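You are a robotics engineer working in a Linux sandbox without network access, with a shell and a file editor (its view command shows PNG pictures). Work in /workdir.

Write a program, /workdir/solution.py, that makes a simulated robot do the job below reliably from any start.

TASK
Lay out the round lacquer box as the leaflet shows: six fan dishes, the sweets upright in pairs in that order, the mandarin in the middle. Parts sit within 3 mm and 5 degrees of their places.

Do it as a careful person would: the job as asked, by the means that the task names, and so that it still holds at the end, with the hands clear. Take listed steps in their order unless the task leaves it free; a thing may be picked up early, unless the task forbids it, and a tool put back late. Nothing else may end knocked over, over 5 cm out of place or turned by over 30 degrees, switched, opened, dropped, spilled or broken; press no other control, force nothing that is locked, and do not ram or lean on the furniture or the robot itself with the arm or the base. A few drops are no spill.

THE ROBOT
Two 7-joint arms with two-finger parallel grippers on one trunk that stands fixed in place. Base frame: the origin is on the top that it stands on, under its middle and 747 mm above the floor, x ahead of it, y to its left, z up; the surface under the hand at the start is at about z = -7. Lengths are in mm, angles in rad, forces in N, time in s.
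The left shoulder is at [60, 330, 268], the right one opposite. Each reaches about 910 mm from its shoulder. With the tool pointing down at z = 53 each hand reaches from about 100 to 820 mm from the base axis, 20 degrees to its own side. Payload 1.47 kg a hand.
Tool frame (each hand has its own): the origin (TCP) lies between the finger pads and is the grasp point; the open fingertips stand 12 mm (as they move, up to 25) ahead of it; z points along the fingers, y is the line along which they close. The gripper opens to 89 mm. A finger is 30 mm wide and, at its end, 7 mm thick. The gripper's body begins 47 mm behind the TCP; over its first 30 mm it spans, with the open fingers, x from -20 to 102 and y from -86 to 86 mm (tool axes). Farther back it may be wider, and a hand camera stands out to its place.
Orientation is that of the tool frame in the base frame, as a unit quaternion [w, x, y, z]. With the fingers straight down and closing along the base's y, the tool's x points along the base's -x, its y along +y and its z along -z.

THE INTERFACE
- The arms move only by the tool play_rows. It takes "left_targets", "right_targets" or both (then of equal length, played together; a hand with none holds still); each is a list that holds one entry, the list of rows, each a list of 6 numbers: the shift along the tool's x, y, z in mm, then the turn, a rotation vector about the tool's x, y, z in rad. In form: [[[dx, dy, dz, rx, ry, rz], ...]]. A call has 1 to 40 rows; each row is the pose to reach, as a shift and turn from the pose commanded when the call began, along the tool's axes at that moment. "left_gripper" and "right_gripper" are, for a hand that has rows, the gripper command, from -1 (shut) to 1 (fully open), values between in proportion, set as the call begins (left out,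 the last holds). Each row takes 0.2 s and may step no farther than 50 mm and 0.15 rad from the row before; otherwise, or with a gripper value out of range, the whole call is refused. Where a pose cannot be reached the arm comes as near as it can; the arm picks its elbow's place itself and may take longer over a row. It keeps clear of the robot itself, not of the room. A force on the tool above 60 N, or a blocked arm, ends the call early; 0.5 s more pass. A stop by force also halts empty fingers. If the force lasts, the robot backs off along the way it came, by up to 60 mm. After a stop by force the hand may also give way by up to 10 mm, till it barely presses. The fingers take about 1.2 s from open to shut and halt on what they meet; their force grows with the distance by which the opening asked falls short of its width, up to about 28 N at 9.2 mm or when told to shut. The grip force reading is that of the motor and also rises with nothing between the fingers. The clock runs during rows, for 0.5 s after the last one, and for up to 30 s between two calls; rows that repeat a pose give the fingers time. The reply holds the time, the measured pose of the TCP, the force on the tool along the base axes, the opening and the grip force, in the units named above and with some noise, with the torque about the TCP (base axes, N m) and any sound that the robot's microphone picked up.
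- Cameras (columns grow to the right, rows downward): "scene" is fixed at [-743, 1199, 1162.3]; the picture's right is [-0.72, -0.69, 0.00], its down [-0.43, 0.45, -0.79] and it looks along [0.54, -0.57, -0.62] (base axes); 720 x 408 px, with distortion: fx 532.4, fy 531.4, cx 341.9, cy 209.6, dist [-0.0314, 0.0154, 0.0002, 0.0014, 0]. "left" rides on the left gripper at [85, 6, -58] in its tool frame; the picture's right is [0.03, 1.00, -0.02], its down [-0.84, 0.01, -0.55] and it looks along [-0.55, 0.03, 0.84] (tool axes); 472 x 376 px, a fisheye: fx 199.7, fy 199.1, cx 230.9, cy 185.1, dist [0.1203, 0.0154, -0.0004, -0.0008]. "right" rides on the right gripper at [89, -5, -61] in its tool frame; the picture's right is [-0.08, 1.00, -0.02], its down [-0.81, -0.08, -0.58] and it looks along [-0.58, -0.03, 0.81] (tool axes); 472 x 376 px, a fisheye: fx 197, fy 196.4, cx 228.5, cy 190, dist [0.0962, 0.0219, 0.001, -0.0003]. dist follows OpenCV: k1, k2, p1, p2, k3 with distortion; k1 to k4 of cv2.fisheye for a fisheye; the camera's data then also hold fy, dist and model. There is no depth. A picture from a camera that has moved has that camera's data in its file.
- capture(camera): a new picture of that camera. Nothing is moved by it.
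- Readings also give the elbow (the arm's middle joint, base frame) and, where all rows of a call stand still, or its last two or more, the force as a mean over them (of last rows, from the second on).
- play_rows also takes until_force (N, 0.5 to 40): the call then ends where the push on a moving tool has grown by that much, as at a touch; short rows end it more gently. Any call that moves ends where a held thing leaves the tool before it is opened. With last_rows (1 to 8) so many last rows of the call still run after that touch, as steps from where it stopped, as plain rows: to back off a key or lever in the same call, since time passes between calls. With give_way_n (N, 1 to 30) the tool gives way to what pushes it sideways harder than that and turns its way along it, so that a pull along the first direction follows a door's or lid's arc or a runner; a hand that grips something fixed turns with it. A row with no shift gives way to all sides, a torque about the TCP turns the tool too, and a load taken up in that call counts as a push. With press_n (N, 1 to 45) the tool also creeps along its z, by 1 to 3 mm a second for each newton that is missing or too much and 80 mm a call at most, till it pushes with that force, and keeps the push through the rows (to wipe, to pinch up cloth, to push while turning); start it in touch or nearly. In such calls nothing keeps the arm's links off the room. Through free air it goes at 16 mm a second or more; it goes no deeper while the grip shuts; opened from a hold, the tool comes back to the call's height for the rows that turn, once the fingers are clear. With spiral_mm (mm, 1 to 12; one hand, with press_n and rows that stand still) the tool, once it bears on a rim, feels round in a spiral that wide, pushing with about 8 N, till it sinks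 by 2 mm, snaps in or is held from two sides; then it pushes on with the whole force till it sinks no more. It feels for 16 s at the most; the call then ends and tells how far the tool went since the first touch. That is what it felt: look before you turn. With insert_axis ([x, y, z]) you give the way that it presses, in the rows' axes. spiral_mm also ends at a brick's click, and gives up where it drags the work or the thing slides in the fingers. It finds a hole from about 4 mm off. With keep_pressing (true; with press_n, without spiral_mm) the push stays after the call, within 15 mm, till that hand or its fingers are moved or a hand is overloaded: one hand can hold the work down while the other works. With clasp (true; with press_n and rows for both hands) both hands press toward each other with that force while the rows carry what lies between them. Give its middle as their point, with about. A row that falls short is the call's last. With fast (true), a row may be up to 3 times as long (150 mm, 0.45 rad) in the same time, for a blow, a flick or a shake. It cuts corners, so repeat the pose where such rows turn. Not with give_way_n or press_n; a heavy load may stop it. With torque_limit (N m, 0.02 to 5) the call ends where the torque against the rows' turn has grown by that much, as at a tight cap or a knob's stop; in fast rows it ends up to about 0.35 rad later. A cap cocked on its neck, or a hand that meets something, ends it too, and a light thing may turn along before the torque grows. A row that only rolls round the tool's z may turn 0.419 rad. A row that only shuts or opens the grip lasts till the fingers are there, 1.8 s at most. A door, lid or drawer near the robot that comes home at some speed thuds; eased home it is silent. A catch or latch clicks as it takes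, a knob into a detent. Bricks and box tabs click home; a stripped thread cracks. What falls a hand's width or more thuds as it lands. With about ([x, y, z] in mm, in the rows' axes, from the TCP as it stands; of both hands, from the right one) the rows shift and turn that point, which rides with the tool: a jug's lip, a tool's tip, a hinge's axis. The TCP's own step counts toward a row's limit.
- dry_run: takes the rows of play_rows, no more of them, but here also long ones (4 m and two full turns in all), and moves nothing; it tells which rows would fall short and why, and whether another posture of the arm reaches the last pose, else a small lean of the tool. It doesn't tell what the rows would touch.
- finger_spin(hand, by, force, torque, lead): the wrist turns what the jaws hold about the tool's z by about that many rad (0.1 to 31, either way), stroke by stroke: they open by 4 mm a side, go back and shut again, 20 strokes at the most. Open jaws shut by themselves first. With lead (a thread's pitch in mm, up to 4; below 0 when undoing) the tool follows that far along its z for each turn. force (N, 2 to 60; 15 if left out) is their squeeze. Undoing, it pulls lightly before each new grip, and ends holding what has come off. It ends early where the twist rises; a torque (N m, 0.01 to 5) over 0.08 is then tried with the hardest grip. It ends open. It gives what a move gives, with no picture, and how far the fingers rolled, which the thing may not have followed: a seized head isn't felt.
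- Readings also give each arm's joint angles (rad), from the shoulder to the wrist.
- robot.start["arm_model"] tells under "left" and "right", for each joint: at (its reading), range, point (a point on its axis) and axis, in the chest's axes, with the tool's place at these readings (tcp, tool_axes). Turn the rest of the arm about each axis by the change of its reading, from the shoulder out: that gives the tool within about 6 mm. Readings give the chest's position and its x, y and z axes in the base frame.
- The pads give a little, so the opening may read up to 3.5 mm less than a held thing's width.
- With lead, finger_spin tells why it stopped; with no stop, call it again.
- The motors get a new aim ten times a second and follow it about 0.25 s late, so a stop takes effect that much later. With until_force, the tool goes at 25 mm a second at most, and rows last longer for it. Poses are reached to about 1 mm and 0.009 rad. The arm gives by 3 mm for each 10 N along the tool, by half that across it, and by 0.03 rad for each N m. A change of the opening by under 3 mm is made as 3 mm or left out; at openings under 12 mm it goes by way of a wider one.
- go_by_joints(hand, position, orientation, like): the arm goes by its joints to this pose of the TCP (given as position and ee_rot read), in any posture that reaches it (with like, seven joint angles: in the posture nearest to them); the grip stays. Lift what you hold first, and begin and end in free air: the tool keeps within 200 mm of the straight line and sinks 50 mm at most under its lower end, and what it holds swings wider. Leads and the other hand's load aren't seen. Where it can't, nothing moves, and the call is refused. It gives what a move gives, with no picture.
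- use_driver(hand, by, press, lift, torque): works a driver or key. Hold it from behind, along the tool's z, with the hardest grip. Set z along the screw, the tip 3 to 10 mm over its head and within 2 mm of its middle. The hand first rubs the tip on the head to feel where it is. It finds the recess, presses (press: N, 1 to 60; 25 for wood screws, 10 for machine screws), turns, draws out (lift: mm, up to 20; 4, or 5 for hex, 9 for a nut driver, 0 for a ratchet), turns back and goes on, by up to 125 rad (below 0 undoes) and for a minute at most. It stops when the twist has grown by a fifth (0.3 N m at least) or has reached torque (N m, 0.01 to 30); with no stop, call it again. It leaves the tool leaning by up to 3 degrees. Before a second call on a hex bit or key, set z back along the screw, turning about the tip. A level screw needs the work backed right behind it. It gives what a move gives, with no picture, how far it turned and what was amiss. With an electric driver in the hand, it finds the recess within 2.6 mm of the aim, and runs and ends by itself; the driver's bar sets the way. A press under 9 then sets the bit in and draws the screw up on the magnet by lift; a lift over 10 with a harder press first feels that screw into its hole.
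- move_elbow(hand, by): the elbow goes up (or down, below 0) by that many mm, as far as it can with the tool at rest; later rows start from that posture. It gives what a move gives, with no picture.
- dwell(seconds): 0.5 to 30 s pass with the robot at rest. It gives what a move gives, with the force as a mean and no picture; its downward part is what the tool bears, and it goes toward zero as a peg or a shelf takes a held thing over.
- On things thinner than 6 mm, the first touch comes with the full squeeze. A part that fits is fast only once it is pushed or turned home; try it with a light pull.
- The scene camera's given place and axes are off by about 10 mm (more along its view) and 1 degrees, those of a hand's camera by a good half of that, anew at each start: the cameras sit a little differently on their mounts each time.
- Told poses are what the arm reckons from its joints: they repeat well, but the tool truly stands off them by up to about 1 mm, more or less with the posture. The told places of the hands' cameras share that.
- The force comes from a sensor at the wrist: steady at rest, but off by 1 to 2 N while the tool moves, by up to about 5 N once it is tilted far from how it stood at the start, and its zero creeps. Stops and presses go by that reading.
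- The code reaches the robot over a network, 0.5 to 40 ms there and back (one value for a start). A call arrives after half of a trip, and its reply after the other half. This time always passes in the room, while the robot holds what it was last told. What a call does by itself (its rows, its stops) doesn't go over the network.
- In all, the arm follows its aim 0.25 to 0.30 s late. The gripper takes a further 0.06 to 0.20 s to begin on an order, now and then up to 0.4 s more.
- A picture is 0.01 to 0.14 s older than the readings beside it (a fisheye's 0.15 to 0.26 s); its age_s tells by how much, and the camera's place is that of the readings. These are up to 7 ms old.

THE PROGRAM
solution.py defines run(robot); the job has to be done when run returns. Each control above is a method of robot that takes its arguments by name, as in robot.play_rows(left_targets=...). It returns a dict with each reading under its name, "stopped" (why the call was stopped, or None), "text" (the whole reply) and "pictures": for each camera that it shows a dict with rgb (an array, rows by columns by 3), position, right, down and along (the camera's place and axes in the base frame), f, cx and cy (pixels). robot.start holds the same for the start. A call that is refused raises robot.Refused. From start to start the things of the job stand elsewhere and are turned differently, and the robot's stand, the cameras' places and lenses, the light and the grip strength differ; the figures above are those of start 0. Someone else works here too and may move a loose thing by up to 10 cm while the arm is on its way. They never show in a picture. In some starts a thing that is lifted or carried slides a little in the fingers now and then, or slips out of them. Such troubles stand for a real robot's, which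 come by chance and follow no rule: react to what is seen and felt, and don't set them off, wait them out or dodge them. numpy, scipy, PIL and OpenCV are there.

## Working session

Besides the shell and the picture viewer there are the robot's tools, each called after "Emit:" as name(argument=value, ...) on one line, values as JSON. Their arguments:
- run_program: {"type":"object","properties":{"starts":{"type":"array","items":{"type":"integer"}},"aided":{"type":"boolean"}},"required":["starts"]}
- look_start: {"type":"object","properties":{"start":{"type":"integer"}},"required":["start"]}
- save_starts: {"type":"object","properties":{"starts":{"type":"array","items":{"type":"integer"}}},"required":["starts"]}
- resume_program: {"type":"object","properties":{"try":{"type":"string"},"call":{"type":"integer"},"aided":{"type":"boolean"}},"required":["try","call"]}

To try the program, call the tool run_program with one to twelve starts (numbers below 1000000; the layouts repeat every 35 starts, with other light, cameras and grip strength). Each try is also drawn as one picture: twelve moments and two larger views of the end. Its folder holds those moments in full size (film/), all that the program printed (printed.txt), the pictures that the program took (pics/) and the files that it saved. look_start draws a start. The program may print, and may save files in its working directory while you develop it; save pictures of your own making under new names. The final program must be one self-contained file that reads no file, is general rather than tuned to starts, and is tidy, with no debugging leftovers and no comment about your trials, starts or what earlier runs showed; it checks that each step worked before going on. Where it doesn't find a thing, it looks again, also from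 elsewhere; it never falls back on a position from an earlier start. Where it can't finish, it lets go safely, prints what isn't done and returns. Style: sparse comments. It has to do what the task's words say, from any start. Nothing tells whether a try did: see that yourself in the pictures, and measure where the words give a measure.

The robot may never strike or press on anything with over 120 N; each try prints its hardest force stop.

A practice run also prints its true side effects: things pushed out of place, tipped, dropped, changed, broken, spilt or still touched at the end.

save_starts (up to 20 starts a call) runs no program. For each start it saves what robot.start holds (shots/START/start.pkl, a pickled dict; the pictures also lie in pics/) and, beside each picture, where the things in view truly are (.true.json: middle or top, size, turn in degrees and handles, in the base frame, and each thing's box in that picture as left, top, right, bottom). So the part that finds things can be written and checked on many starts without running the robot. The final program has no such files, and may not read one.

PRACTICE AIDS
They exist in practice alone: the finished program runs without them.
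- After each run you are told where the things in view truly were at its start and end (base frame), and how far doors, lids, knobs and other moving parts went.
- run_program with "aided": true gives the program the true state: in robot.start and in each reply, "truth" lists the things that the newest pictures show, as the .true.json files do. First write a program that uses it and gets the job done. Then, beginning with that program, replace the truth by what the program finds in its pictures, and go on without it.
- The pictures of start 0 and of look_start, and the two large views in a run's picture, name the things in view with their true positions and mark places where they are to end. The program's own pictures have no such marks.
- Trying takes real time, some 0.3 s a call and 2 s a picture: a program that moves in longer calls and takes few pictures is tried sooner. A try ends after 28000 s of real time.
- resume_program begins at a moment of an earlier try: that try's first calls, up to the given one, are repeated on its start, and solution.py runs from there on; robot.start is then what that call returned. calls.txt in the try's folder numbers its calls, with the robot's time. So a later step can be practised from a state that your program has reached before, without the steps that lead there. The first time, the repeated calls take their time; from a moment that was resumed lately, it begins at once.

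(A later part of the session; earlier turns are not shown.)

```bash
cd /workdir && cat src/d_find.py; cat tmp/u14.py
```

```text
CELL = 4.0
TABLE_LOW, TABLE_HIGH = np.array([-100.0, -1100.0]), np.array([800.0, 900.0])


def level_grid(height, low=TABLE_LOW, high=TABLE_HIGH, step=CELL):
    return lattice(np.arange(low[0], high[0], step), np.arange(low[1], high[1], step), [height])[:, :, 0]


def on_map(table_map, points):
    cells = np.moveaxis((points[..., :2] - TABLE_LOW) / CELL, -1, 0)
    return ndimage.map_coordinates(table_map, cells.reshape(2, -1), order=1).reshape(cells.shape[1:])


def blur(image, sigma):
    return cv2.GaussianBlur(image.astype(np.float32), (0, 0), sigma)


def patch(reach):
    steps = np.arange(-reach, reach + 1)
    return lattice(steps, steps, [0])[:, :, 0]


def mean_over(image, weights):
    return cv2.filter2D(image.astype(np.float32), -1, (weights / weights.sum()).astype(np.float32))


def summits(score, apart, least):
    """The cells at which a score peaks, best first."""
    tops = cv2.dilate(score, (span(patch(apart)) <= apart).astype(np.uint8))
    return sorted(map(tuple, np.argwhere((score == tops) & (score > least))), key=lambda cell: -score[cell])


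def find_box(views, scale=1.0):
    """Where the table shows a red rim with a red middle, or None."""
    grid = level_grid(0.7 * BOX_HEIGHT)
    red = weight = 0
    for view in views:
        trust = view.sees(grid) * view.steepness(grid) ** 6
        red, weight = red + trust * (view.sample(view.chroma, grid)[..., 0] > 0.7), weight + trust
    red, radius = red / (weight + 0.003), span(patch(40)) * CELL / scale
    score = mean_over(red, radius < 42) + mean_over(red, abs(radius - 113) < 5) - 2 * mean_over(red, abs(radius - 135) < 9)
    cells = summits(score, 30, 0.6)
    return grid[cells[0]] * [1, 1, 0] if cells else None


def box_spots(views, box, lines):
    """The places near its old one at which the lines of the box stand out most."""
    grid, votes = level_grid(0, box.at - 130, box.at + 130, 2.5), 0
    points, across, _ = posed_lines(*lines[:2], 0, box.yaw, box.scale)
    for view, (point, normal, tint) in product(views, list(zip(points, across, lines[2]))[::2]):
        left, middle, right = (view.sample(view.rgb, grid + point + k * normal) @ tint for k in (-4, 0, 4))
        votes = votes + np.clip(middle - np.maximum(left, right), 0, 15)
    return [grid[cell] for cell in summits(blur(votes, 0.7), 6, 0)[:3]]


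def wood_chroma(views, box):
    around = box.at + np.array([140, 160, 180, 200])[:, None, None] * box.scale * CIRCLE
    seen = np.concatenate([view.sample(view.chroma, around)[view.sees(around)] for view in views])[:, :2]
    stray = span(seen - np.median(seen, 0))
    return np.median(seen[stray <= np.median(stray)], 0)


def unlike_wood(difference):
    """Wood in the shade is darker and more yellow, which counts for little."""
    paler, pinker, lighter = np.moveaxis(turned(difference, -2.05), -1, 0)
    return np.hypot(np.maximum(paler, -paler / 3), pinker) + 0.2 * excess(lighter - 0.1) + excess(-0.6 - lighter)


def against_wood(view, grid):
    """The picture laid flat: its colour less that of the wood nearby, and how far to trust it."""
    trust = view.sees(grid) * excess(view.steepness(grid)) ** 6
    colour = view.colour(grid)
    coarse = blur(colour, 1)[::2, ::2]
    wood = coarse * [0, 0, 1]
    for _ in range(10):
        bare = ndimage.binary_erosion((trust[::2, ::2] > 0.002) & (unlike_wood(coarse - wood) < 0.065))[..., None]
        wood = blur(coarse * bare, 10) / (blur(bare, 10)[..., None] + [0.002, 0.002, 1e-5])
        wood = (blur(coarse * bare, 3) + 0.03 * wood) / (blur(bare, 3)[..., None] + 0.03)
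    return colour - cv2.resize(wood, colour.shape[1::-1]), trust


def wood_seen(views, grid):
    """Where each view shows wood, and where they do on the whole."""
    differences, trusts = zip(*(against_wood(view, grid) for view in views))
    woods = unlike_wood(np.array(differences)) < 0.11
    return woods, ((woods * trusts).sum(0) + 6e-5) / (sum(trusts) + 1e-4)


def largest_patch(mask):
    patches, _ = ndimage.label(ndimage.binary_opening(mask, span(patch(2)) <= 2))
    return patches == np.bincount(patches[patches > 0], minlength=2).argmax()


def find_tray(views, box):
    """The largest patch near the box that has wood along four square sides, or None."""
    grid = level_grid(TRAY_HEIGHT * box.scale)
    wood = wood_seen(views, grid)[1]
    wood[(span(grid - box.at) < BOX_RADIUS * box.scale + 4) | (stand_gap(grid * [1, 1, 0]) < 6)] = 0.6
    depth = CELL * ndimage.distance_transform_edt(~largest_patch(wood > 0.5))
    steps, best = np.arange(40.0, 230), (1.6, None)
    for cell in summits(blur(depth, 5) * (depth < 135) * (span(grid - box.at) < 550), 25, 55):
        for yaw in np.radians(np.arange(-45, 45, 0.75)):
            lines = turned(lattice(steps, np.arange(-72, 73, 6), [0])[:, :, 0], yaw + np.pi / 2 * np.arange(4)[:, None, None])
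            shares = on_map(wood, grid[cell] + lines).mean(2)
            edges = shares[:, 6:] - np.maximum.accumulate(shares, 1)[:, :-6]
            if edges.max(1).sum() > best[0] and edges.max(1).min() > 0.15:
                ahead, behind = steps[edges.argmax(1) + 3].reshape(2, 2)
                at = grid[cell] * [1, 1, 0] + turned(np.r_[ahead - behind, 0] / 2, yaw)
                best = edges.max(1).sum(), Tray(at, yaw, box.scale, (ahead + behind) / 2)
    return best[1]


def height_limit(ground):
    """How high things can be that hide the table: wide ones are boards that lean back, the others are small."""
    row = np.arange(len(ground))[:, None]
    front, back = np.maximum.accumulate(ground * row), np.logical_or.accumulate(ground[::-1])[::-1]
    hidden = ~ground & (front > 0)
    board = ndimage.binary_dilation(ndimage.binary_opening(hidden, np.ones((1, 50))), iterations=12, mask=hidden)
    radius = CELL * ndimage.maximum_filter(ndimage.distance_transform_edt(hidden & back), 13)
    return np.where(board, 12 + 1.9 * CELL * (row - front), np.clip(4.5 * radius - 10, 0, 115) * hidden)


class Room:
    """Distances from whatever else stands about. Space is free where a view sees table or set through it."""
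    STEP, TOP = 8.0, 296.0

    def __init__(self, views, covered):
        table = level_grid(0)
        (woods, wood), covered = wood_seen(views, table), covered(table, 12)
        ground = largest_patch((wood > 0.5) | covered)
        grid = level_grid(0, step=self.STEP)[:, :, None] + np.arange(0, self.TOP, self.STEP)[:, None] * UP
        taken = grid[..., 2] < on_map(height_limit(ground), grid)
        for view, wood in zip(views, woods):
            bare = (wood & ground | covered) & view.sees(table)
            behind = view.position + (grid - view.position) * view.position[2] / (view.position[2] - grid[..., 2:])
            taken &= on_map(bare.astype(np.float32), behind) < 0.8
        self.field = self.STEP * (ndimage.distance_transform_edt(~taken) - ndimage.distance_transform_edt(taken))

    def gap(self, points):
        cells = (points - np.r_[TABLE_LOW, 0]).reshape(-1, 3).T / self.STEP
        gap = ndimage.map_coordinates(self.field, cells, order=1, mode="nearest").reshape(points.shape[:-1])
        return np.maximum(gap, points[..., 2] - self.TOP)


def find_dishes(views, scale, covered, wanted):
    """Fan-shaped white patches with wood or known things all round them, where `wanted` holds; best first."""
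    grid = level_grid(0.6 * DISH_HEIGHT * scale)
    colours, trusts = map(np.array, zip(*(against_wood(view, grid) for view in views)))
    whites = np.clip((colours[..., 1] - colours[..., 0]) / 0.16, 0, 1) * (colours[..., 0] < 0.1)
    maps = np.array([np.where(colours[..., 2] > -0.45, whites, 0.2), np.clip(unlike_wood(colours) / 0.1 - 0.3, 0, 1)])
    white, other = ((maps * trusts ** 1.5).sum(1) + 1e-4) / ((trusts ** 1.5).sum(0) + 3e-4) * ~covered(grid)
    yaws, scores = np.radians(np.arange(0, 360, 6)), []
    for yaw in yaws:
        distance = dish_distance(turned(patch(24) * CELL / scale, -yaw))
        scores.append(mean_over(white, np.clip(-distance - 1, 0, 4)) - mean_over(other, np.clip(distance, 0, 4) * excess(26 - distance)))
    scores, dishes = np.dstack(scores), []
    for cell in summits(scores.max(2) * wanted(grid), 12, 0.4)[:8]:
        near = tuple(slice(max(index - 5, 0), index + 6) for index in cell)
        by_yaw, fits = scores[near].max((0, 1)), []
        for k in np.flatnonzero((by_yaw == ndimage.maximum_filter(by_yaw, 7, mode="wrap")) & (by_yaw > by_yaw.max() - 0.1)):
            guess = Thing("dish", grid[near].reshape(-1, 3)[scores[near][..., k].argmax()] * [1, 1, 0], scale, yaws[k])
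            dish, share = fit_dish(best_views(views, guess.at), guess, reaches=(9, 6, 4, 3))
            fits.append(replace(dish if share > 0.3 else guess, belief=by_yaw[k] + 0.3 * share))
        dishes.append(max(fits, key=lambda dish: dish.belief))
    return sorted(dishes, key=lambda dish: -dish.belief)


def rim_spots(views, scale, around, reach, known):
    """Places at which the bright lines of a rim suggest a further dish, which may lie on other things."""
    yaws, found = np.radians(np.arange(0, 360, 6)), []
    rims = [excess(3 - np.abs(dish_distance(turned(patch(34) * 2 / scale, -yaw)) + DISH_WALL / 2)) for yaw in yaws]
    for height in (0, 9, 18, 27):
        grid = level_grid(height + DISH_HEIGHT * scale, around - reach - 60, around + reach + 60, 2.0)
        lines = [cv2.morphologyEx(blur(view.sample(view.rgb, grid) @ CREAM, 0.6), cv2.MORPH_TOPHAT, np.ones((5, 5))) for view in views]
        seen = np.array([view.sees(grid) for view in views])
        lines = (np.clip(lines, 0, 12) * seen).sum(0) / np.maximum(seen.sum(0), 1)
        for dish in known:
            eye = views[0].position
            rim = eye + (grid - eye) * (eye - dish.middle)[2] / (eye - grid)[..., 2:]
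            lines = np.where(dish.distance(rim) < 3, np.minimum(lines, 3), lines)
        scores = np.dstack([mean_over(lines, rim) for rim in rims])
        found += [Thing("dish", grid[cell] - DISH_HEIGHT * scale * UP, scale, yaws[scores[cell].argmax()])
                  for cell in summits(scores.max(2) * (span(grid - around) < reach), 10, 4)[:3]]
    return found


def round_spots(views, shape, scale, low, high, wanted):
    """Places at which something of this shape's size stands out all round, best first."""
    grid = level_grid(scale * (shape.waist + 2), low, high, scale * shape.radius / 6)
    total = weight = 0
    for view in views:
        flat = blur(view.colour(grid) * [1, 1, 0.5], 1)
        sides = []
        for out in CIRCLE[::6, :2]:
            inner, outer = (np.roll(flat, np.round(k * out).astype(int), (0, 1)) for k in (3.6, 8))
            sides.append(np.linalg.norm(inner - outer, axis=-1))
        trust = ndimage.minimum_filter(view.sees(grid), 11) * view.steepness(grid) ** 6
        total, weight = total + trust * np.sort(sides, 0)[1:5].mean(0), weight + trust
    score = blur(total / (weight + 0.01), 1) * wanted(grid).astype(np.float32)
    return [grid[cell] * [1, 1, 0] for cell in summits(score, 9, 0.035)[:40]]


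def colours_of(views, thing):
    """The colour of a round thing and that of its background."""
    own, behind, weights = [], [], []
    for view in views:
        points, normals, _ = silhouette(thing, view)
        middle = thing.at + points.mean(0)
        inside = middle + np.array([0.2, 0.45, 0.65])[:, None, None] * (points - points.mean(0))
        inside, around = inside[view.sees(inside)], thing.at + points + 7 * normals
        around = view.colour(around[view.sees(around)]) if view.sees(around).sum() > 5 else None
        if len(inside) > 40 and around is not None:
            own.append(view.colour(inside).mean(0))
            behind.append(np.median(around[around[:, 2] >= np.median(around[:, 2])], 0))
            weights.append(view.worth(middle) + 1e-6)
    if not weights:
        return np.full((2, 3), 9.0)
    return np.average([own, behind], 1, weights)


def colour_misfit(views, thing, white):
    """How far, in tolerances, a thing's colour is from that of its kind; more so if another kind is much nearer."""
    (own, behind), (means, strays) = colours_of(views, thing), np.swapaxes(list(COLOURS.values()), 0, 1)
    if span(behind[:2] - white) > 0.1:
        behind, strays = np.r_[white, behind[2] + 0.15], strays * [1, 1, 1 if span(behind) < 0.3 else np.inf]
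    misfits = np.linalg.norm((own - behind - means) / strays, axis=1)
    misfit = misfits[list(COLOURS).index(thing.kind)]
    return misfit + 3 * excess(misfit - misfits.min() - 1.7)


def contrast(views, thing):
    """The step in colour across a round thing's outline."""
    steps = [np.zeros((1, 3))]
    for view in views:
        points, normals, _ = silhouette(thing, view)
        inner, outer = thing.at + points - 2 * normals, thing.at + points + 2 * normals
        steps.append((view.colour(inner) - view.colour(outer))[view.sees(outer)])
    return np.linalg.norm(np.median(np.concatenate(steps), 0) * [1, 1, 0.4])


def find_rounds(views, kinds, scale, around, reach, floor, wanted, least=0.68):
    """For each spot that may be one of these kinds: the thing of each kind as it fits there."""
    shapes = {Thing(kind, around, scale).shape: kind for kind in kinds}
    found = []
    for spot in round_spots(views, next(iter(shapes)), scale, around[:2] - reach, around[:2] + reach, wanted):
        fits = {shape: fit_round(best_views(views, spot), Thing(kind, spot + floor(spot) * UP, scale))
                for shape, kind in shapes.items()}
        if any(share > least and wanted(thing.at) for thing, share in fits.values()):
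            fits = [fits[Thing(kind, spot, scale).shape] for kind in kinds]
            found.append([replace(thing, kind=kind, belief=share) for kind, (thing, share) in zip(kinds, fits)])
    return found


def unlikeness(views, thing, white):
    return colour_misfit(best_views(views, thing.at), thing, white) + 4 * (1 - thing.belief)


def name_rounds(views, found, white):
    """Share the kinds out among the spots, by colour and outline."""
    if not found:
        return []
    costs = np.array([[unlikeness(views, thing, white) for thing in fits] for fits in found])
    pairs = zip(*optimize.linear_sum_assignment(np.minimum(costs, 5)))
    return [found[spot][kind] for spot, kind in pairs if costs[spot, kind] < 5]


exec(open('/workdir/tmp/lie.py').read())
import collections; C=collections.defaultdict(list)
for e in events():
    S=e.S; n=len(S.things); S.confirm(e.v,e.was,e.eye)
    if len(S.things)==n: print('rejected',e.name,e.T and e.T['tilt'],e.sh,e.gap); continue
    t=S.things[-1]; C[('c' if t.shape is COOKIE else 'b'),(e.T['tilt']+5)//20*20 if e.T else -1].append(f"{np.degrees(np.arccos(t.up[2])):.0f}"+('P' if t.place else '')+('^' if t.lowest>e.floor+1 else ''))
for k in sorted(C): print(k,' '.join(C[k]))
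```

```bash
cd /workdir && sed -n '/^def lie_of_dish/,$p' src/c_fit.py; grep -n "def bare_side" -A22 src/c_fit.py | head -0; cat tmp/lie.py
```

```text
def lie_of_dish(views, guesses):
    dish, share = best_fit(fit_dish(views, guess, reaches=(9, 6, 4, 2.5), fallen=True) for guess in guesses)
    return replace(dish, up=UP) if span(dish.up) < 0.05 else dish, share


exec(open('/workdir/tmp/v3.py').read().split("if __name__")[0])
def events(*names):
    for name in names or ('037',):
        for r in pickle.load(open(f'/workdir/data/lie_{name}.pkl','rb')):
            e=types.SimpleNamespace(**r); e.v=[]
            for d in r['V']: w=LView.__new__(LView); w.__dict__.update(d); e.v.append(w)
            S=e.S=Scene(); S.box=Box(**e.box); S.tray=Tray(**e.trayd); S.things=[Thing(**t) for t in e.things]; S.white=e.white
            e.t=Thing(**e.t); e.was=Thing(**e.was); e.past=S.bodies(e.t.at,None,130); e.name=f"{e.run[9:]}p{e.n} {e.kind[:3]} {'B' if e.inbox else 'T' if e.tray else 'W'}"
            yield e
            drop(e.v)
```

Emit:
run_program(starts=[41,49,52,53,55,62,64,66,50,56,59,34], aided=true)

```text
start 41: the program ran to its end; ended at 1519 s after 1068 calls; force stops 0; side effects: none; picture: runs/039_start41/film.png
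truly, at the start (base frame, mm): round lacquer box middle [308.0, -42.0, 6.0], turned -87.0 degrees; fan dish middle [136.0, 105.0, 7.0], turned 104.0 degrees; fan dish middle [232.0, 269.0, 7.0], turned 46.0 degrees; fan dish middle [286.0, 162.0, 7.0], turned -22.0 degrees; fan dish middle [370.0, 315.0, 7.0], turned -84.0 degrees; fan dish middle [424.0, 170.0, 7.0], turned 172.0 degrees; fan dish middle [593.0, 309.0, 7.0], turned 134.0 degrees; sesame ball middle [293.0, -355.0, 13.0], turned -130.0 degrees; sesame ball middle [254.0, -367.0, 13.0], turned -161.0 degrees; green tea ball middle [221.0, -240.0, 13.0], turned -95.0 degrees; green tea ball middle [352.0, -278.0, 13.0], turned -148.0 degrees; cocoa cookie middle [354.0, -339.0, 8.0], turned -25.0 degrees; cocoa cookie middle [417.0, -333.0, 8.0], turned 20.0 degrees; rose coconut ball middle [416.0, -253.0, 13.0], turned -81.0 degrees; rose coconut ball middle [297.0, -231.0, 13.0], turned -154.0 degrees; almond cookie middle [245.0, -327.0, 8.0], turned -118.0 degrees
truly, at the end (base frame, mm): round lacquer box middle [308.0, -42.0, 6.0], turned -87.0 degrees; fan dish middle [245.0, -82.0, 15.0], turned 122.0 degrees; fan dish middle [374.0, -77.0, 15.0], turned -118.0 degrees; fan dish middle [305.0, 32.0, 15.0], turned 3.0 degrees; fan dish middle [371.0, -2.0, 15.0], turned -57.0 degrees; fan dish middle [312.0, -117.0, 15.0], turned -177.0 degrees; fan dish middle [242.0, -7.0, 15.0], turned 62.0 degrees; sesame ball middle [295.0, -120.0, 21.0], turned -103.0 degrees; sesame ball middle [330.0, -119.0, 21.0], turned -97.0 degrees; green tea ball middle [385.0, -63.0, 21.0], turned -118.0 degrees; green tea ball middle [369.0, -94.0, 21.0], turned -159.0 degrees; cocoa cookie middle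 [384.0, -15.0, 16.0], turned 33.0 degrees; cocoa cookie middle [364.0, 14.0, 16.0], turned -38.0 degrees; rose coconut ball middle [287.0, 35.0, 21.0], turned -47.0 degrees; rose coconut ball middle [322.0, 36.0, 21.0], turned -165.0 degrees; almond cookie middle [248.0, 10.0, 16.0], turned -37.0 degrees
the dish is not squarely in the fingers
the green tea ball is not where it was
d 0.8/0.5 0.8/1.3 0.6/0.8 0.9/1.1 1.0/1.3 0.6/0.8 s 1.2/1.4 0.3/0.2 g 1.1/0.6 1.3/1.8 c 0.5/0.7 0.5/1.8 r 1.0/1.1 0.7/1.1 a 0.6/1.6 0.4 t 1.6 1.2 m 1.1
calls 1069 pics 174 real 1221 s, robot 1111 s

start 49: the program ran to its end; ended at 1707 s after 1181 calls; force stops 0; side effects: none; picture: runs/039_start49/film.png
truly, at the start (base frame, mm): round lacquer box middle [321.0, -32.0, 7.0], turned -88.0 degrees; fan dish middle [141.0, 157.0, 9.0], turned 120.0 degrees; fan dish middle [256.0, 332.0, 9.0], turned 73.0 degrees; fan dish middle [317.0, 171.0, 9.0], turned -123.0 degrees; fan dish middle [615.0, 234.0, 9.0], turned -129.0 degrees; fan dish middle [492.0, 203.0, 9.0], turned -114.0 degrees; fan dish middle [486.0, 373.0, 9.0], turned 38.0 degrees; sesame ball middle [351.0, -279.0, 15.0], turned 172.0 degrees; sesame ball middle [263.0, -344.0, 15.0], turned 81.0 degrees; green tea ball middle [286.0, -199.0, 15.0], turned 167.0 degrees; green tea ball middle [340.0, -220.0, 15.0], turned -3.0 degrees; cocoa cookie middle [246.0, -264.0, 10.0], turned -91.0 degrees; cocoa cookie middle [442.0, -311.0, 10.0], turned -81.0 degrees; rose coconut ball middle [396.0, -197.0, 15.0], turned 115.0 degrees; rose coconut ball middle [307.0, -267.0, 15.0], turned 100.0 degrees; almond cookie middle [406.0, -274.0, 10.0], turned 129.0 degrees
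truly, at the end (base frame, mm): round lacquer box middle [234.0, -37.0, 7.0], turned -87.0 degrees; fan dish middle [168.0, -80.0, 17.0], turned 124.0 degrees; fan dish middle [163.0, 0.0, 17.0], turned 62.0 degrees; fan dish middle [306.0, -73.0, 17.0], turned -117.0 degrees; fan dish middle [238.0, -116.0, 17.0], turned -177.0 degrees; fan dish middle [302.0, 6.0, 17.0], turned -57.0 degrees; fan dish middle [231.0, 43.0, 17.0], turned 3.0 degrees; sesame ball middle [219.0, -121.0, 23.0], turned 139.0 degrees; sesame ball middle [258.0, -119.0, 23.0], turned 122.0 degrees; green tea ball middle [318.0, -58.0, 23.0], turned 145.0 degrees; green tea ball middle [300.0, -91.0, 23.0], turned -27.0 degrees; cocoa cookie middle [295.0, 25.0, 18.0], turned -131.0 degrees; cocoa cookie middle [315.0, -9.0, 18.0], turned -137.0 degrees; rose coconut ball middle [249.0, 47.0, 23.0], turned -165.0 degrees; rose coconut ball middle [210.0, 44.0, 23.0], turned 70.0 degrees; almond cookie middle [169.0, 18.0, 18.0], turned -172.0 degrees
the box was not felt where it was seen
stopped in row 13 (left hand): the held thing left the tool; the commanded pose is now the measured one
d 0.4/0.6 0.7/1.0 0.6/1.2 0.9/1.2 1.0/0.8 0.5/1.0 s 1.4/0.5 0.4/0.6 g 0.4/1.2 1.5/0.8 c 1.0/1.4 1.6/1.5 r 0.3/0.5 1.1/1.5 a 0.8/0.7 0.8 t 1.1 0.9 m 0.4
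calls 1182 pics 188 real 1381 s, robot 1272 s

start 52: the program ran to its end; ended at 1437 s after 940 calls; force stops 0; side effects: none; picture: runs/039_start52/film.png
truly, at the start (base frame, mm): round lacquer box middle [310.0, -195.0, 9.0], turned -163.0 degrees; fan dish middle [480.0, 56.0, 11.0], turned -107.0 degrees; fan dish middle [122.0, 183.0, 11.0], turned 99.0 degrees; fan dish middle [308.0, 15.0, 11.0], turned -125.0 degrees; fan dish middle [274.0, 190.0, 11.0], turned -60.0 degrees; fan dish middle [104.0, -82.0, 11.0], turned 105.0 degrees; fan dish middle [602.0, 140.0, 11.0], turned 65.0 degrees; sesame ball middle [332.0, -549.0, 17.0], turned 25.0 degrees; sesame ball middle [283.0, -410.0, 17.0], turned 121.0 degrees; green tea ball middle [396.0, -411.0, 17.0], turned -52.0 degrees; green tea ball middle [407.0, -466.0, 17.0], turned -41.0 degrees; cocoa cookie middle [394.0, -513.0, 12.0], turned -99.0 degrees; cocoa cookie middle [191.0, -468.0, 12.0], turned 142.0 degrees; rose coconut ball middle [218.0, -508.0, 17.0], turned 163.0 degrees; rose coconut ball middle [348.0, -411.0, 17.0], turned 88.0 degrees; almond cookie middle [232.0, -415.0, 12.0], turned 140.0 degrees
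truly, at the end (base frame, mm): round lacquer box middle [386.0, -142.0, 9.0], turned -164.0 degrees; fan dish middle [369.0, -218.0, 19.0], turned 166.0 degrees; fan dish middle [462.0, -120.0, 19.0], turned -74.0 degrees; fan dish middle [444.0, -196.0, 19.0], turned -133.0 degrees; fan dish middle [405.0, -66.0, 19.0], turned -14.0 degrees; fan dish middle [312.0, -163.0, 19.0], turned 106.0 degrees; fan dish middle [331.0, -87.0, 19.0], turned 46.0 degrees; sesame ball middle [385.0, -226.0, 25.0], turned 99.0 degrees; sesame ball middle [349.0, -217.0, 25.0], turned 155.0 degrees; green tea ball middle [459.0, -184.0, 25.0], turned -30.0 degrees; green tea ball middle [434.0, -213.0, 25.0], turned -151.0 degrees; cocoa cookie middle [460.0, -102.0, 20.0], turned -152.0 degrees; cocoa cookie middle [470.0, -138.0, 20.0], turned 58.0 degrees; rose coconut ball middle [425.0, -66.0, 25.0], turned -153.0 degrees; rose coconut ball middle [389.0, -57.0, 25.0], turned 147.0 degrees; almond cookie middle [341.0, -70.0, 20.0], turned 95.0 degrees
the box was not felt where it was seen
d 2.1/2.0 1.1/1.7 0.1/0.7 1.6/0.2 0.4/1.5 0.5/1.6 s 0.5/1.3 1.7/0.6 g 1.7/2.0 0.7/1.6 c 1.2/0.5 0.6/0.9 r 1.6/1.0 1.7/1.6 a 1.0/1.5 0.4 t 1.0 1.3 m 0.5
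calls 941 pics 136 real 1166 s, robot 1083 s

start 53: the program ran to its end; ended at 1485 s after 1021 calls; force stops 0; side effects: none; picture: runs/039_start53/film.png
truly, at the start (base frame, mm): round lacquer box middle [231.0, -6.0, 5.0], turned -7.0 degrees; fan dish middle [142.0, 218.0, 6.0], turned 172.0 degrees; fan dish middle [244.0, 421.0, 6.0], turned 75.0 degrees; fan dish middle [375.0, 210.0, 6.0], turned -95.0 degrees; fan dish middle [389.0, 334.0, 6.0], turned 164.0 degrees; fan dish middle [453.0, 257.0, 6.0], turned -105.0 degrees; fan dish middle [527.0, 374.0, 6.0], turned 1.0 degrees; sesame ball middle [403.0, -164.0, 12.0], turned 96.0 degrees; sesame ball middle [308.0, -254.0, 12.0], turned 145.0 degrees; green tea ball middle [217.0, -268.0, 12.0], turned 85.0 degrees; green tea ball middle [227.0, -194.0, 12.0], turned -70.0 degrees; cocoa cookie middle [428.0, -299.0, 8.0], turned 102.0 degrees; cocoa cookie middle [375.0, -238.0, 8.0], turned 17.0 degrees; rose coconut ball middle [341.0, -210.0, 12.0], turned 43.0 degrees; rose coconut ball middle [284.0, -195.0, 12.0], turned 148.0 degrees; almond cookie middle [354.0, -320.0, 8.0], turned -60.0 degrees
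truly, at the end (base frame, mm): round lacquer box middle [231.0, -6.0, 5.0], turned -7.0 degrees; fan dish middle [186.0, -65.0, 14.0], turned 143.0 degrees; fan dish middle [203.0, 63.0, 14.0], turned 23.0 degrees; fan dish middle [306.0, -15.0, 14.0], turned -97.0 degrees; fan dish middle [158.0, 4.0, 14.0], turned 83.0 degrees; fan dish middle [261.0, -75.0, 14.0], turned -156.0 degrees; fan dish middle [277.0, 53.0, 14.0], turned -37.0 degrees; sesame ball middle [278.0, -72.0, 20.0], turned 26.0 degrees; sesame ball middle [246.0, -84.0, 20.0], turned 179.0 degrees; green tea ball middle [311.0, 2.0, 20.0], turned -10.0 degrees; green tea ball middle [306.0, -33.0, 20.0], turned -7.0 degrees; cocoa cookie middle [265.0, 66.0, 15.0], turned 33.0 degrees; cocoa cookie middle [293.0, 45.0, 15.0], turned 34.0 degrees; rose coconut ball middle [217.0, 73.0, 20.0], turned 98.0 degrees; rose coconut ball middle [185.0, 59.0, 20.0], turned -131.0 degrees; almond cookie middle [153.0, -14.0, 15.0], turned -70.0 degrees
d 1.4/1.2 1.6/1.3 0.5/1.3 0.3/1.2 0.6/1.2 0.4/0.4 s 0.6/1.3 1.2/1.3 g 0.6/0.4 0.5/0.6 c 0.6/0.9 0.9/1.8 r 1.1/0.3 1.3/1.0 a 0.3 1.7/1.5 t 0.7 0.9 m 1.1
calls 1022 pics 150 real 1216 s, robot 1127 s

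start 55: the program ran to its end; ended at 1303 s after 853 calls; force stops 0; side effects: none; picture: runs/039_start55/film.png
truly, at the start (base frame, mm): round lacquer box middle [362.0, 54.0, 3.0], turned -100.0 degrees; fan dish middle [208.0, 278.0, 5.0], turned 169.0 degrees; fan dish middle [151.0, 442.0, 5.0], turned 96.0 degrees; fan dish middle [391.0, 269.0, 5.0], turned -79.0 degrees; fan dish middle [387.0, 435.0, 5.0], turned -169.0 degrees; fan dish middle [477.0, 255.0, 5.0], turned -104.0 degrees; fan dish middle [584.0, 416.0, 5.0], turned -78.0 degrees; sesame ball middle [348.0, -133.0, 11.0], turned -115.0 degrees; sesame ball middle [368.0, -284.0, 11.0], turned -73.0 degrees; green tea ball middle [268.0, -151.0, 11.0], turned 64.0 degrees; green tea ball middle [234.0, -205.0, 11.0], turned 130.0 degrees; cocoa cookie middle [365.0, -212.0, 6.0], turned -20.0 degrees; cocoa cookie middle [312.0, -239.0, 6.0], turned 92.0 degrees; rose coconut ball middle [427.0, -302.0, 11.0], turned -154.0 degrees; rose coconut ball middle [449.0, -215.0, 11.0], turned -54.0 degrees; almond cookie middle [257.0, -103.0, 6.0], turned -172.0 degrees
truly, at the end (base frame, mm): round lacquer box middle [362.0, 54.0, 3.0], turned -100.0 degrees; fan dish middle [348.0, -24.0, 13.0], turned 170.0 degrees; fan dish middle [301.0, 106.0, 13.0], turned 50.0 degrees; fan dish middle [436.0, 81.0, 13.0], turned -69.0 degrees; fan dish middle [288.0, 27.0, 13.0], turned 110.0 degrees; fan dish middle [423.0, 3.0, 13.0], turned -129.0 degrees; fan dish middle [375.0, 132.0, 13.0], turned -10.0 degrees; sesame ball middle [329.0, -23.0, 19.0], turned -133.0 degrees; sesame ball middle [366.0, -31.0, 19.0], turned -18.0 degrees; green tea ball middle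 [437.0, 15.0, 19.0], turned 89.0 degrees; green tea ball middle [414.0, -14.0, 19.0], turned 169.0 degrees; cocoa cookie middle [432.0, 100.0, 14.0], turned -41.0 degrees; cocoa cookie middle [446.0, 64.0, 14.0], turned 121.0 degrees; rose coconut ball middle [357.0, 138.0, 19.0], turned 118.0 degrees; rose coconut ball middle [394.0, 131.0, 19.0], turned -30.0 degrees; almond cookie middle [286.0, 94.0, 14.0], turned -102.0 degrees
d 0.9/0.2 1.1/0.3 0.7/0.5 0.6/0.8 1.0/1.1 0.8/0.5 s 1.7/1.5 0.9/0.5 g 1.2/0.7 1.1/1.0 c 0.8/0.7 0.6/1.5 r 1.4/2.0 0.4/1.2 a 0.5 0.4/1.3 t 1.6 1.7 m 1.1
calls 854 pics 116 real 1066 s, robot 985 s

start 62: the program ran to its end; ended at 2073 s after 1394 calls; force stops 0; side effects: none; picture: runs/039_start62/film.png
truly, at the start (base frame, mm): round lacquer box middle [353.0, 92.0, 9.0], turned -94.0 degrees; fan dish middle [150.0, 204.0, 10.0], turned -174.0 degrees; fan dish middle [278.0, 514.0, 10.0], turned 72.0 degrees; fan dish middle [247.0, 286.0, 10.0], turned -105.0 degrees; fan dish middle [393.0, 440.0, 10.0], turned -102.0 degrees; fan dish middle [402.0, 306.0, 10.0], turned 95.0 degrees; fan dish middle [527.0, 429.0, 10.0], turned -78.0 degrees; sesame ball middle [469.0, -98.0, 17.0], turned -20.0 degrees; sesame ball middle [286.0, -231.0, 17.0], turned -54.0 degrees; green tea ball middle [382.0, -117.0, 17.0], turned 130.0 degrees; green tea ball middle [354.0, -230.0, 17.0], turned 44.0 degrees; cocoa cookie middle [312.0, -171.0, 12.0], turned 46.0 degrees; cocoa cookie middle [453.0, -155.0, 12.0], turned 102.0 degrees; rose coconut ball middle [265.0, -162.0, 17.0], turned -170.0 degrees; rose coconut ball middle [373.0, -171.0, 17.0], turned 167.0 degrees; almond cookie middle [409.0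, -247.0, 12.0], turned 43.0 degrees
truly, at the end (base frame, mm): round lacquer box middle [353.0, 92.0, 9.0], turned -94.0 degrees; fan dish middle [359.0, 170.0, 18.0], turned -4.0 degrees; fan dish middle [289.0, 136.0, 18.0], turned 55.0 degrees; fan dish middle [348.0, 15.0, 18.0], turned 176.0 degrees; fan dish middle [423.0, 127.0, 18.0], turned -63.0 degrees; fan dish middle [284.0, 58.0, 18.0], turned 116.0 degrees; fan dish middle [419.0, 49.0, 18.0], turned -124.0 degrees; sesame ball middle [366.0, 10.0, 24.0], turned -4.0 degrees; sesame ball middle [330.0, 13.0, 24.0], turned -63.0 degrees; green tea ball middle [432.0, 61.0, 24.0], turned 155.0 degrees; green tea ball middle [412.0, 31.0, 24.0], turned -9.0 degrees; cocoa cookie middle [434.0, 111.0, 19.0], turned 103.0 degrees; cocoa cookie middle [418.0, 145.0, 19.0], turned 104.0 degrees; rose coconut ball middle [341.0, 175.0, 24.0], turned 175.0 degrees; rose coconut ball middle [378.0, 172.0, 24.0], turned -147.0 degrees; almond cookie middle [276.0, 123.0, 19.0], turned -24.0 degrees
the dish is not squarely in the fingers
the arm fell short
the almond cookie is not where it was
stopped in row 5 (right hand): the held thing left the tool; the commanded pose is now the measured one
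d 0.2/0.9 0.8/1.5 0.6/0.9 0.4/0.6 0.5/0.8 0.9/1.1 s 1.1/2.0 0.2/0.9 g 1.3/1.8 0.7/1.1 c 0.9/0.8 0.4/0.3 r 1.2/0.5 1.7/1.1 a 1.1 0.5/1.6 t 1.0 0.9 m 1.1
calls 1395 pics 245 real 1567 s, robot 1455 s

start 64: the program ran to its end; ended at 1671 s after 1092 calls; force stops 0; side effects: none; picture: runs/039_start64/film.png
truly, at the start (base frame, mm): round lacquer box middle [304.0, -468.0, 3.0], turned -108.0 degrees; fan dish middle [163.0, -339.0, 4.0], turned -83.0 degrees; fan dish middle [194.0, -158.0, 4.0], turned 0.0 degrees; fan dish middle [318.0, -283.0, 4.0], turned -80.0 degrees; fan dish middle [310.0, -47.0, 4.0], turned -16.0 degrees; fan dish middle [412.0, -262.0, 4.0], turned -97.0 degrees; fan dish middle [436.0, -85.0, 4.0], turned 143.0 degrees; sesame ball middle [221.0, -729.0, 11.0], turned -87.0 degrees; sesame ball middle [379.0, -708.0, 11.0], turned -55.0 degrees; green tea ball middle [260.0, -781.0, 11.0], turned 172.0 degrees; green tea ball middle [240.0, -657.0, 11.0], turned -143.0 degrees; cocoa cookie middle [306.0, -779.0, 6.0], turned -104.0 degrees; cocoa cookie middle [153.0, -710.0, 6.0], turned -155.0 degrees; rose coconut ball middle [166.0, -789.0, 11.0], turned -3.0 degrees; rose coconut ball middle [290.0, -627.0, 11.0], turned -171.0 degrees; almond cookie middle [348.0, -753.0, 6.0], turned 136.0 degrees
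truly, at the end (base frame, mm): round lacquer box middle [304.0, -468.0, 3.0], turned -108.0 degrees; fan dish middle [253.0, -411.0, 12.0], turned 43.0 degrees; fan dish middle [329.0, -396.0, 12.0], turned -17.0 degrees; fan dish middle [379.0, -452.0, 12.0], turned -78.0 degrees; fan dish middle [229.0, -485.0, 12.0], turned 103.0 degrees; fan dish middle [356.0, -524.0, 12.0], turned -137.0 degrees; fan dish middle [281.0, -540.0, 12.0], turned 163.0 degrees; sesame ball middle [264.0, -539.0, 18.0], turned -118.0 degrees; sesame ball middle [297.0, -550.0, 18.0], turned -69.0 degrees; green tea ball middle [371.0, -514.0, 18.0], turned -146.0 degrees; green tea ball middle [345.0, -538.0, 18.0], turned -121.0 degrees; cocoa cookie middle [379.0, -432.0, 14.0], turned -94.0 degrees; cocoa cookie middle [387.0, -469.0, 14.0], turned -66.0 degrees; rose coconut ball middle [312.0, -387.0, 18.0], turned -30.0 degrees; rose coconut ball middle [347.0, -398.0, 18.0], turned 169.0 degrees; almond cookie middle [237.0, -420.0, 14.0], turned 125.0 degrees
the dish does not go into its place
the almond cookie has not arrived
d 0.7/0.8 0.6/1.2 0.3/0.4 1.0/1.5 0.6/0.3 0.9/1.3 s 0.9/2.4 0.4/0.3 g 1.2/2.1 0.2/1.1 c 0.9/1.1 1.2/1.5 r 0.8/0.8 1.0/1.1 a 1.1 1.4/1.0 t 0.5 0.7 m 1.4
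calls 1093 pics 150 real 1312 s, robot 1222 s

start 66: the program ran to its end; ended at 1477 s after 971 calls; force stops 0; side effects: none; picture: runs/039_start66/film.png
truly, at the start (base frame, mm): round lacquer box middle [342.0, -33.0, 4.0], turned 99.0 degrees; fan dish middle [223.0, 207.0, 5.0], turned 14.0 degrees; fan dish middle [270.0, 406.0, 5.0], turned 13.0 degrees; fan dish middle [380.0, 175.0, 5.0], turned -102.0 degrees; fan dish middle [414.0, 303.0, 5.0], turned -90.0 degrees; fan dish middle [483.0, 176.0, 5.0], turned -107.0 degrees; fan dish middle [661.0, 238.0, 5.0], turned 99.0 degrees; sesame ball middle [338.0, -325.0, 12.0], turned -24.0 degrees; sesame ball middle [258.0, -330.0, 12.0], turned -69.0 degrees; green tea ball middle [208.0, -251.0, 12.0], turned 113.0 degrees; green tea ball middle [357.0, -403.0, 12.0], turned 167.0 degrees; cocoa cookie middle [310.0, -382.0, 7.0], turned -91.0 degrees; cocoa cookie middle [415.0, -344.0, 7.0], turned -120.0 degrees; rose coconut ball middle [280.0, -224.0, 12.0], turned -13.0 degrees; almond cookie middle [221.0, -182.0, 7.0], turned 122.0 degrees; almond cookie middle [404.0, -275.0, 7.0], turned 61.0 degrees
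truly, at the end (base frame, mm): round lacquer box middle [342.0, -33.0, 4.0], turned 99.0 degrees; fan dish middle [329.0, 47.0, 14.0], turned 9.0 degrees; fan dish middle [279.0, -83.0, 14.0], turned 129.0 degrees; fan dish middle [417.0, -62.0, 14.0], turned -111.0 degrees; fan dish middle [405.0, 18.0, 14.0], turned -51.0 degrees; fan dish middle [355.0, -113.0, 14.0], turned -171.0 degrees; fan dish middle [267.0, -5.0, 14.0], turned 69.0 degrees; sesame ball middle [336.0, -121.0, 20.0], turned -41.0 degrees; sesame ball middle [374.0, -114.0, 20.0], turned 5.0 degrees; green tea ball middle [428.0, -45.0, 20.0], turned -36.0 degrees; green tea ball middle [415.0, -82.0, 20.0], turned 166.0 degrees; cocoa cookie middle [395.0, 36.0, 15.0], turned 172.0 degrees; cocoa cookie middle [420.0, 6.0, 15.0], turned -146.0 degrees; rose coconut ball middle [347.0, 53.0, 20.0], turned 39.0 degrees; rose coconut ball middle [309.0, 49.0, 20.0], turned -61.0 degrees; almond cookie middle [271.0, 15.0, 15.0], turned 126.0 degrees
the almond cookie is not where it was
d 0.3/0.3 0.7/0.7 0.7/0.0 0.7/0.3 0.3/1.2 1.5/1.0 s 1.4/1.0 1.5/0.7 g 1.2/0.8 0.2/0.4 c 0.4/0.9 0.2/0.7 r 0.9/1.5 1.9/1.2 a 1.0/1.5 0.2 t 0.1 1.3 m 1.1
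calls 972 pics 135 real 1188 s, robot 1104 s

start 50: the program ran to its end; ended at 2022 s after 1353 calls; force stops 0; side effects: sweet rose broken; picture: runs/039_start50/film.png
truly, at the start (base frame, mm): round lacquer box middle [254.0, -395.0, 1.0], turned 168.0 degrees; fan dish middle [234.0, -180.0, 3.0], turned -83.0 degrees; fan dish middle [218.0, 2.0, 3.0], turned -89.0 degrees; fan dish middle [331.0, -201.0, 3.0], turned -96.0 degrees; fan dish middle [318.0, -5.0, 3.0], turned -89.0 degrees; fan dish middle [479.0, -205.0, 3.0], turned -97.0 degrees; fan dish middle [438.0, -4.0, 3.0], turned 64.0 degrees; sesame ball middle [368.0, -584.0, 9.0], turned 18.0 degrees; sesame ball middle [370.0, -636.0, 9.0], turned -6.0 degrees; green tea ball middle [200.0, -720.0, 9.0], turned 175.0 degrees; green tea ball middle [299.0, -581.0, 9.0], turned -42.0 degrees; cocoa cookie middle [244.0, -677.0, 4.0], turned -92.0 degrees; cocoa cookie middle [290.0, -698.0, 4.0], turned 9.0 degrees; rose coconut ball middle [274.0, -649.0, 9.0], turned -57.0 degrees; rose coconut ball middle [245.0, -583.0, 9.0], turned 155.0 degrees; almond cookie middle [154.0, -675.0, 4.0], turned 52.0 degrees
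truly, at the end (base frame, mm): round lacquer box middle [248.0, -392.0, 1.0], turned 170.0 degrees; fan dish middle [296.0, -336.0, 10.0], turned -40.0 degrees; fan dish middle [201.0, -449.0, 10.0], turned 140.0 degrees; fan dish middle [321.0, -405.0, 10.0], turned -100.0 degrees; fan dish middle [175.0, -380.0, 10.0], turned 80.0 degrees; fan dish middle [274.0, -462.0, 10.0], turned -160.0 degrees; fan dish middle [223.0, -323.0, 10.0], turned 19.0 degrees; sesame ball middle [290.0, -459.0, 16.0], turned -142.0 degrees; sesame ball middle [258.0, -470.0, 16.0], turned -120.0 degrees; green tea ball middle [322.0, -423.0, 16.0], turned 157.0 degrees; green tea ball middle [327.0, -389.0, 16.0], turned 149.0 degrees; cocoa cookie middle [312.0, -346.0, 11.0], turned -160.0 degrees; cocoa cookie middle [285.0, -323.0, 11.0], turned -34.0 degrees; rose coconut ball middle [239.0, -313.0, 16.0], turned 24.0 degrees; rose coconut ball middle [205.0, -326.0, 16.0], turned -61.0 degrees; almond cookie middle [175.0, -361.0, 11.0], turned -76.0 degrees
the arm fell short
the arm fell short
the rose coconut ball has not arrived
d 1.0/1.3 0.2/0.7 0.6/0.8 0.3/0.2 1.3/1.0 1.1/0.7 s 1.4/0.6 0.6/1.3 g 1.0/1.2 1.2/1.1 c 0.8/1.8 0.8/1.8 r 1.3/0.8 0.7/0.3 a 0.9/0.2 1.5 t 0.7 1.4 m 1.4
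calls 1354 pics 186 real 1636 s, robot 1538 s

start 56: the program ran to its end; ended at 1426 s after 919 calls; force stops 0; side effects: none; picture: runs/039_start56/film.png
truly, at the start (base frame, mm): round lacquer box middle [342.0, -283.0, 8.0], turned -113.0 degrees; fan dish middle [218.0, -89.0, 9.0], turned -111.0 degrees; fan dish middle [192.0, 85.0, 9.0], turned 164.0 degrees; fan dish middle [368.0, -106.0, 9.0], turned -83.0 degrees; fan dish middle [348.0, 65.0, 9.0], turned -98.0 degrees; fan dish middle [451.0, -75.0, 9.0], turned -79.0 degrees; fan dish middle [501.0, 83.0, 9.0], turned 73.0 degrees; sesame ball middle [355.0, -495.0, 16.0], turned -96.0 degrees; sesame ball middle [270.0, -500.0, 16.0], turned -127.0 degrees; green tea ball middle [165.0, -530.0, 16.0], turned -33.0 degrees; green tea ball middle [288.0, -584.0, 16.0], turned -4.0 degrees; cocoa cookie middle [316.0, -654.0, 11.0], turned -49.0 degrees; cocoa cookie middle [362.0, -632.0, 11.0], turned 126.0 degrees; rose coconut ball middle [207.0, -675.0, 16.0], turned -56.0 degrees; rose coconut ball middle [264.0, -649.0, 16.0], turned 78.0 degrees; almond cookie middle [189.0, -613.0, 11.0], turned 56.0 degrees
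truly, at the end (base frame, mm): round lacquer box middle [342.0, -283.0, 8.0], turned -113.0 degrees; fan dish middle [389.0, -344.0, 17.0], turned -143.0 degrees; fan dish middle [266.0, -293.0, 17.0], turned 97.0 degrees; fan dish middle [419.0, -273.0, 17.0], turned -83.0 degrees; fan dish middle [372.0, -211.0, 17.0], turned -22.0 degrees; fan dish middle [313.0, -354.0, 17.0], turned 157.0 degrees; fan dish middle [297.0, -220.0, 17.0], turned 37.0 degrees; sesame ball middle [328.0, -364.0, 24.0], turned -97.0 degrees; sesame ball middle [293.0, -350.0, 24.0], turned -117.0 degrees; green tea ball middle [376.0, -358.0, 24.0], turned 28.0 degrees; green tea ball middle [405.0, -336.0, 24.0], turned 30.0 degrees; cocoa cookie middle [420.0, -255.0, 19.0], turned 157.0 degrees; cocoa cookie middle [425.0, -290.0, 19.0], turned 128.0 degrees; rose coconut ball middle [357.0, -200.0, 24.0], turned -150.0 degrees; rose coconut ball middle [390.0, -215.0, 24.0], turned 139.0 degrees; almond cookie middle [279.0, -228.0, 19.0], turned 16.0 degrees
d 0.9/1.2 0.6/0.9 0.4/0.6 0.8/0.9 0.9/2.0 1.0/0.9 s 0.6/0.3 0.9/1.0 g 1.0/1.0 0.5/0.8 c 0.9/1.7 0.6/0.5 r 0.4/1.1 1.6/1.2 a 1.2 0.7/1.7 t 0.6 1.3 m 0.8
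calls 920 pics 124 real 1136 s, robot 1049 s

start 59: the program ran to its end; ended at 1963 s after 1256 calls; force stops 0; side effects: none; picture: runs/039_start59/film.png
truly, at the start (base frame, mm): round lacquer box middle [261.0, -348.0, 4.0], turned -81.0 degrees; fan dish middle [105.0, -130.0, 5.0], turned -13.0 degrees; fan dish middle [158.0, 57.0, 5.0], turned 74.0 degrees; fan dish middle [307.0, -113.0, 5.0], turned -95.0 degrees; fan dish middle [317.0, 22.0, 5.0], turned -122.0 degrees; fan dish middle [595.0, -85.0, 5.0], turned 106.0 degrees; fan dish middle [456.0, -8.0, 5.0], turned 84.0 degrees; sesame ball middle [112.0, -708.0, 12.0], turned -154.0 degrees; sesame ball middle [290.0, -634.0, 12.0], turned 127.0 degrees; green tea ball middle [239.0, -614.0, 12.0], turned 82.0 degrees; green tea ball middle [171.0, -632.0, 12.0], turned 148.0 degrees; cocoa cookie middle [266.0, -685.0, 7.0], turned 45.0 degrees; cocoa cookie middle [121.0, -588.0, 7.0], turned 154.0 degrees; rose coconut ball middle [307.0, -693.0, 12.0], turned 32.0 degrees; rose coconut ball middle [245.0, -572.0, 12.0], turned 171.0 degrees; almond cookie middle [112.0, -642.0, 7.0], turned -160.0 degrees
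truly, at the end (base frame, mm): round lacquer box middle [252.0, -347.0, 4.0], turned -82.0 degrees; fan dish middle [191.0, -394.0, 13.0], turned 128.0 degrees; fan dish middle [240.0, -271.0, 13.0], turned 8.0 degrees; fan dish middle [312.0, -299.0, 13.0], turned -51.0 degrees; fan dish middle [323.0, -375.0, 13.0], turned -112.0 degrees; fan dish middle [180.0, -319.0, 13.0], turned 69.0 degrees; fan dish middle [264.0, -422.0, 13.0], turned -172.0 degrees; sesame ball middle [282.0, -424.0, 20.0], turned 30.0 degrees; sesame ball middle [247.0, -429.0, 20.0], turned -140.0 degrees; green tea ball middle [320.0, -393.0, 20.0], turned 77.0 degrees; green tea ball middle [333.0, -360.0, 20.0], turned -151.0 degrees; cocoa cookie middle [325.0, -311.0, 15.0], turned 45.0 degrees; cocoa cookie middle [303.0, -283.0, 15.0], turned 146.0 degrees; rose coconut ball middle [221.0, -270.0, 20.0], turned -15.0 degrees; rose coconut ball middle [258.0, -264.0, 20.0], turned -55.0 degrees; almond cookie middle [170.0, -334.0, 15.0], turned -64.0 degrees
the dish does not go into its place
the arm fell short
stopped in row 8 (right hand): the held thing left the tool; the commanded pose is now the measured one
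d 0.9/1.7 0.1/0.9 0.8/0.9 1.4/1.3 1.1/1.1 0.5/0.5 s 1.0/2.2 0.8/0.4 g 1.3/1.5 1.6/0.7 c 1.2/2.2 1.1/1.1 r 0.7/1.4 0.2/1.4 a 1.6 0.6/0.3 t 1.8 1.7 m 0.3
calls 1257 pics 174 real 1607 s, robot 1516 s

start 34: the program ran to its end; ended at 1528 s after 1048 calls; force stops 0; side effects: none; picture: runs/039_start34/film.png
truly, at the start (base frame, mm): round lacquer box middle [342.0, -468.0, 1.0], turned -85.0 degrees; fan dish middle [176.0, -251.0, 2.0], turned 3.0 degrees; fan dish middle [164.0, -111.0, 2.0], turned -109.0 degrees; fan dish middle [315.0, -252.0, 2.0], turned -80.0 degrees; fan dish middle [302.0, -90.0, 2.0], turned -74.0 degrees; fan dish middle [414.0, -255.0, 2.0], turned -90.0 degrees; fan dish middle [491.0, -101.0, 2.0], turned 164.0 degrees; sesame ball middle [327.0, -798.0, 9.0], turned -69.0 degrees; sesame ball middle [391.0, -670.0, 9.0], turned -163.0 degrees; green tea ball middle [189.0, -662.0, 9.0], turned -99.0 degrees; green tea ball middle [174.0, -791.0, 9.0], turned 46.0 degrees; cocoa cookie middle [325.0, -728.0, 4.0], turned -11.0 degrees; cocoa cookie middle [331.0, -670.0, 4.0], turned 127.0 degrees; rose coconut ball middle [381.0, -826.0, 9.0], turned -9.0 degrees; rose coconut ball middle [243.0, -784.0, 9.0], turned 140.0 degrees; almond cookie middle [209.0, -734.0, 4.0], turned 91.0 degrees
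truly, at the end (base frame, mm): round lacquer box middle [342.0, -468.0, 1.0], turned -85.0 degrees; fan dish middle [274.0, -516.0, 11.0], turned 124.0 degrees; fan dish middle [350.0, -551.0, 11.0], turned -174.0 degrees; fan dish middle [409.0, -420.0, 11.0], turned -54.0 degrees; fan dish middle [334.0, -386.0, 11.0], turned 6.0 degrees; fan dish middle [417.0, -503.0, 11.0], turned -114.0 degrees; fan dish middle [267.0, -433.0, 11.0], turned 65.0 degrees; sesame ball middle [330.0, -557.0, 18.0], turned -104.0 degrees; sesame ball middle [369.0, -553.0, 18.0], turned 177.0 degrees; green tea ball middle [412.0, -522.0, 18.0], turned -69.0 degrees; green tea ball middle [429.0, -487.0, 18.0], turned -18.0 degrees; cocoa cookie middle [424.0, -434.0, 12.0], turned 27.0 degrees; cocoa cookie middle [401.0, -403.0, 12.0], turned 157.0 degrees; rose coconut ball middle [314.0, -383.0, 18.0], turned -89.0 degrees; rose coconut ball middle [353.0, -380.0, 18.0], turned -135.0 degrees; almond cookie middle [256.0, -450.0, 12.0], turned 94.0 degrees
the fingers met something beside the dish
d 1.2/0.9 0.8/0.1 0.6/1.1 0.4/1.0 0.6/0.1 0.5/0.4 s 0.9/0.8 0.6/0.6 g 1.1/0.9 1.0/0.5 c 0.7/0.9 1.1/1.4 r 1.4/1.4 1.7/0.5 a 1.4 0.6/1.3 t 1.8 1.6 m 0.7
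calls 1049 pics 150 real 1220 s, robot 1134 s
```

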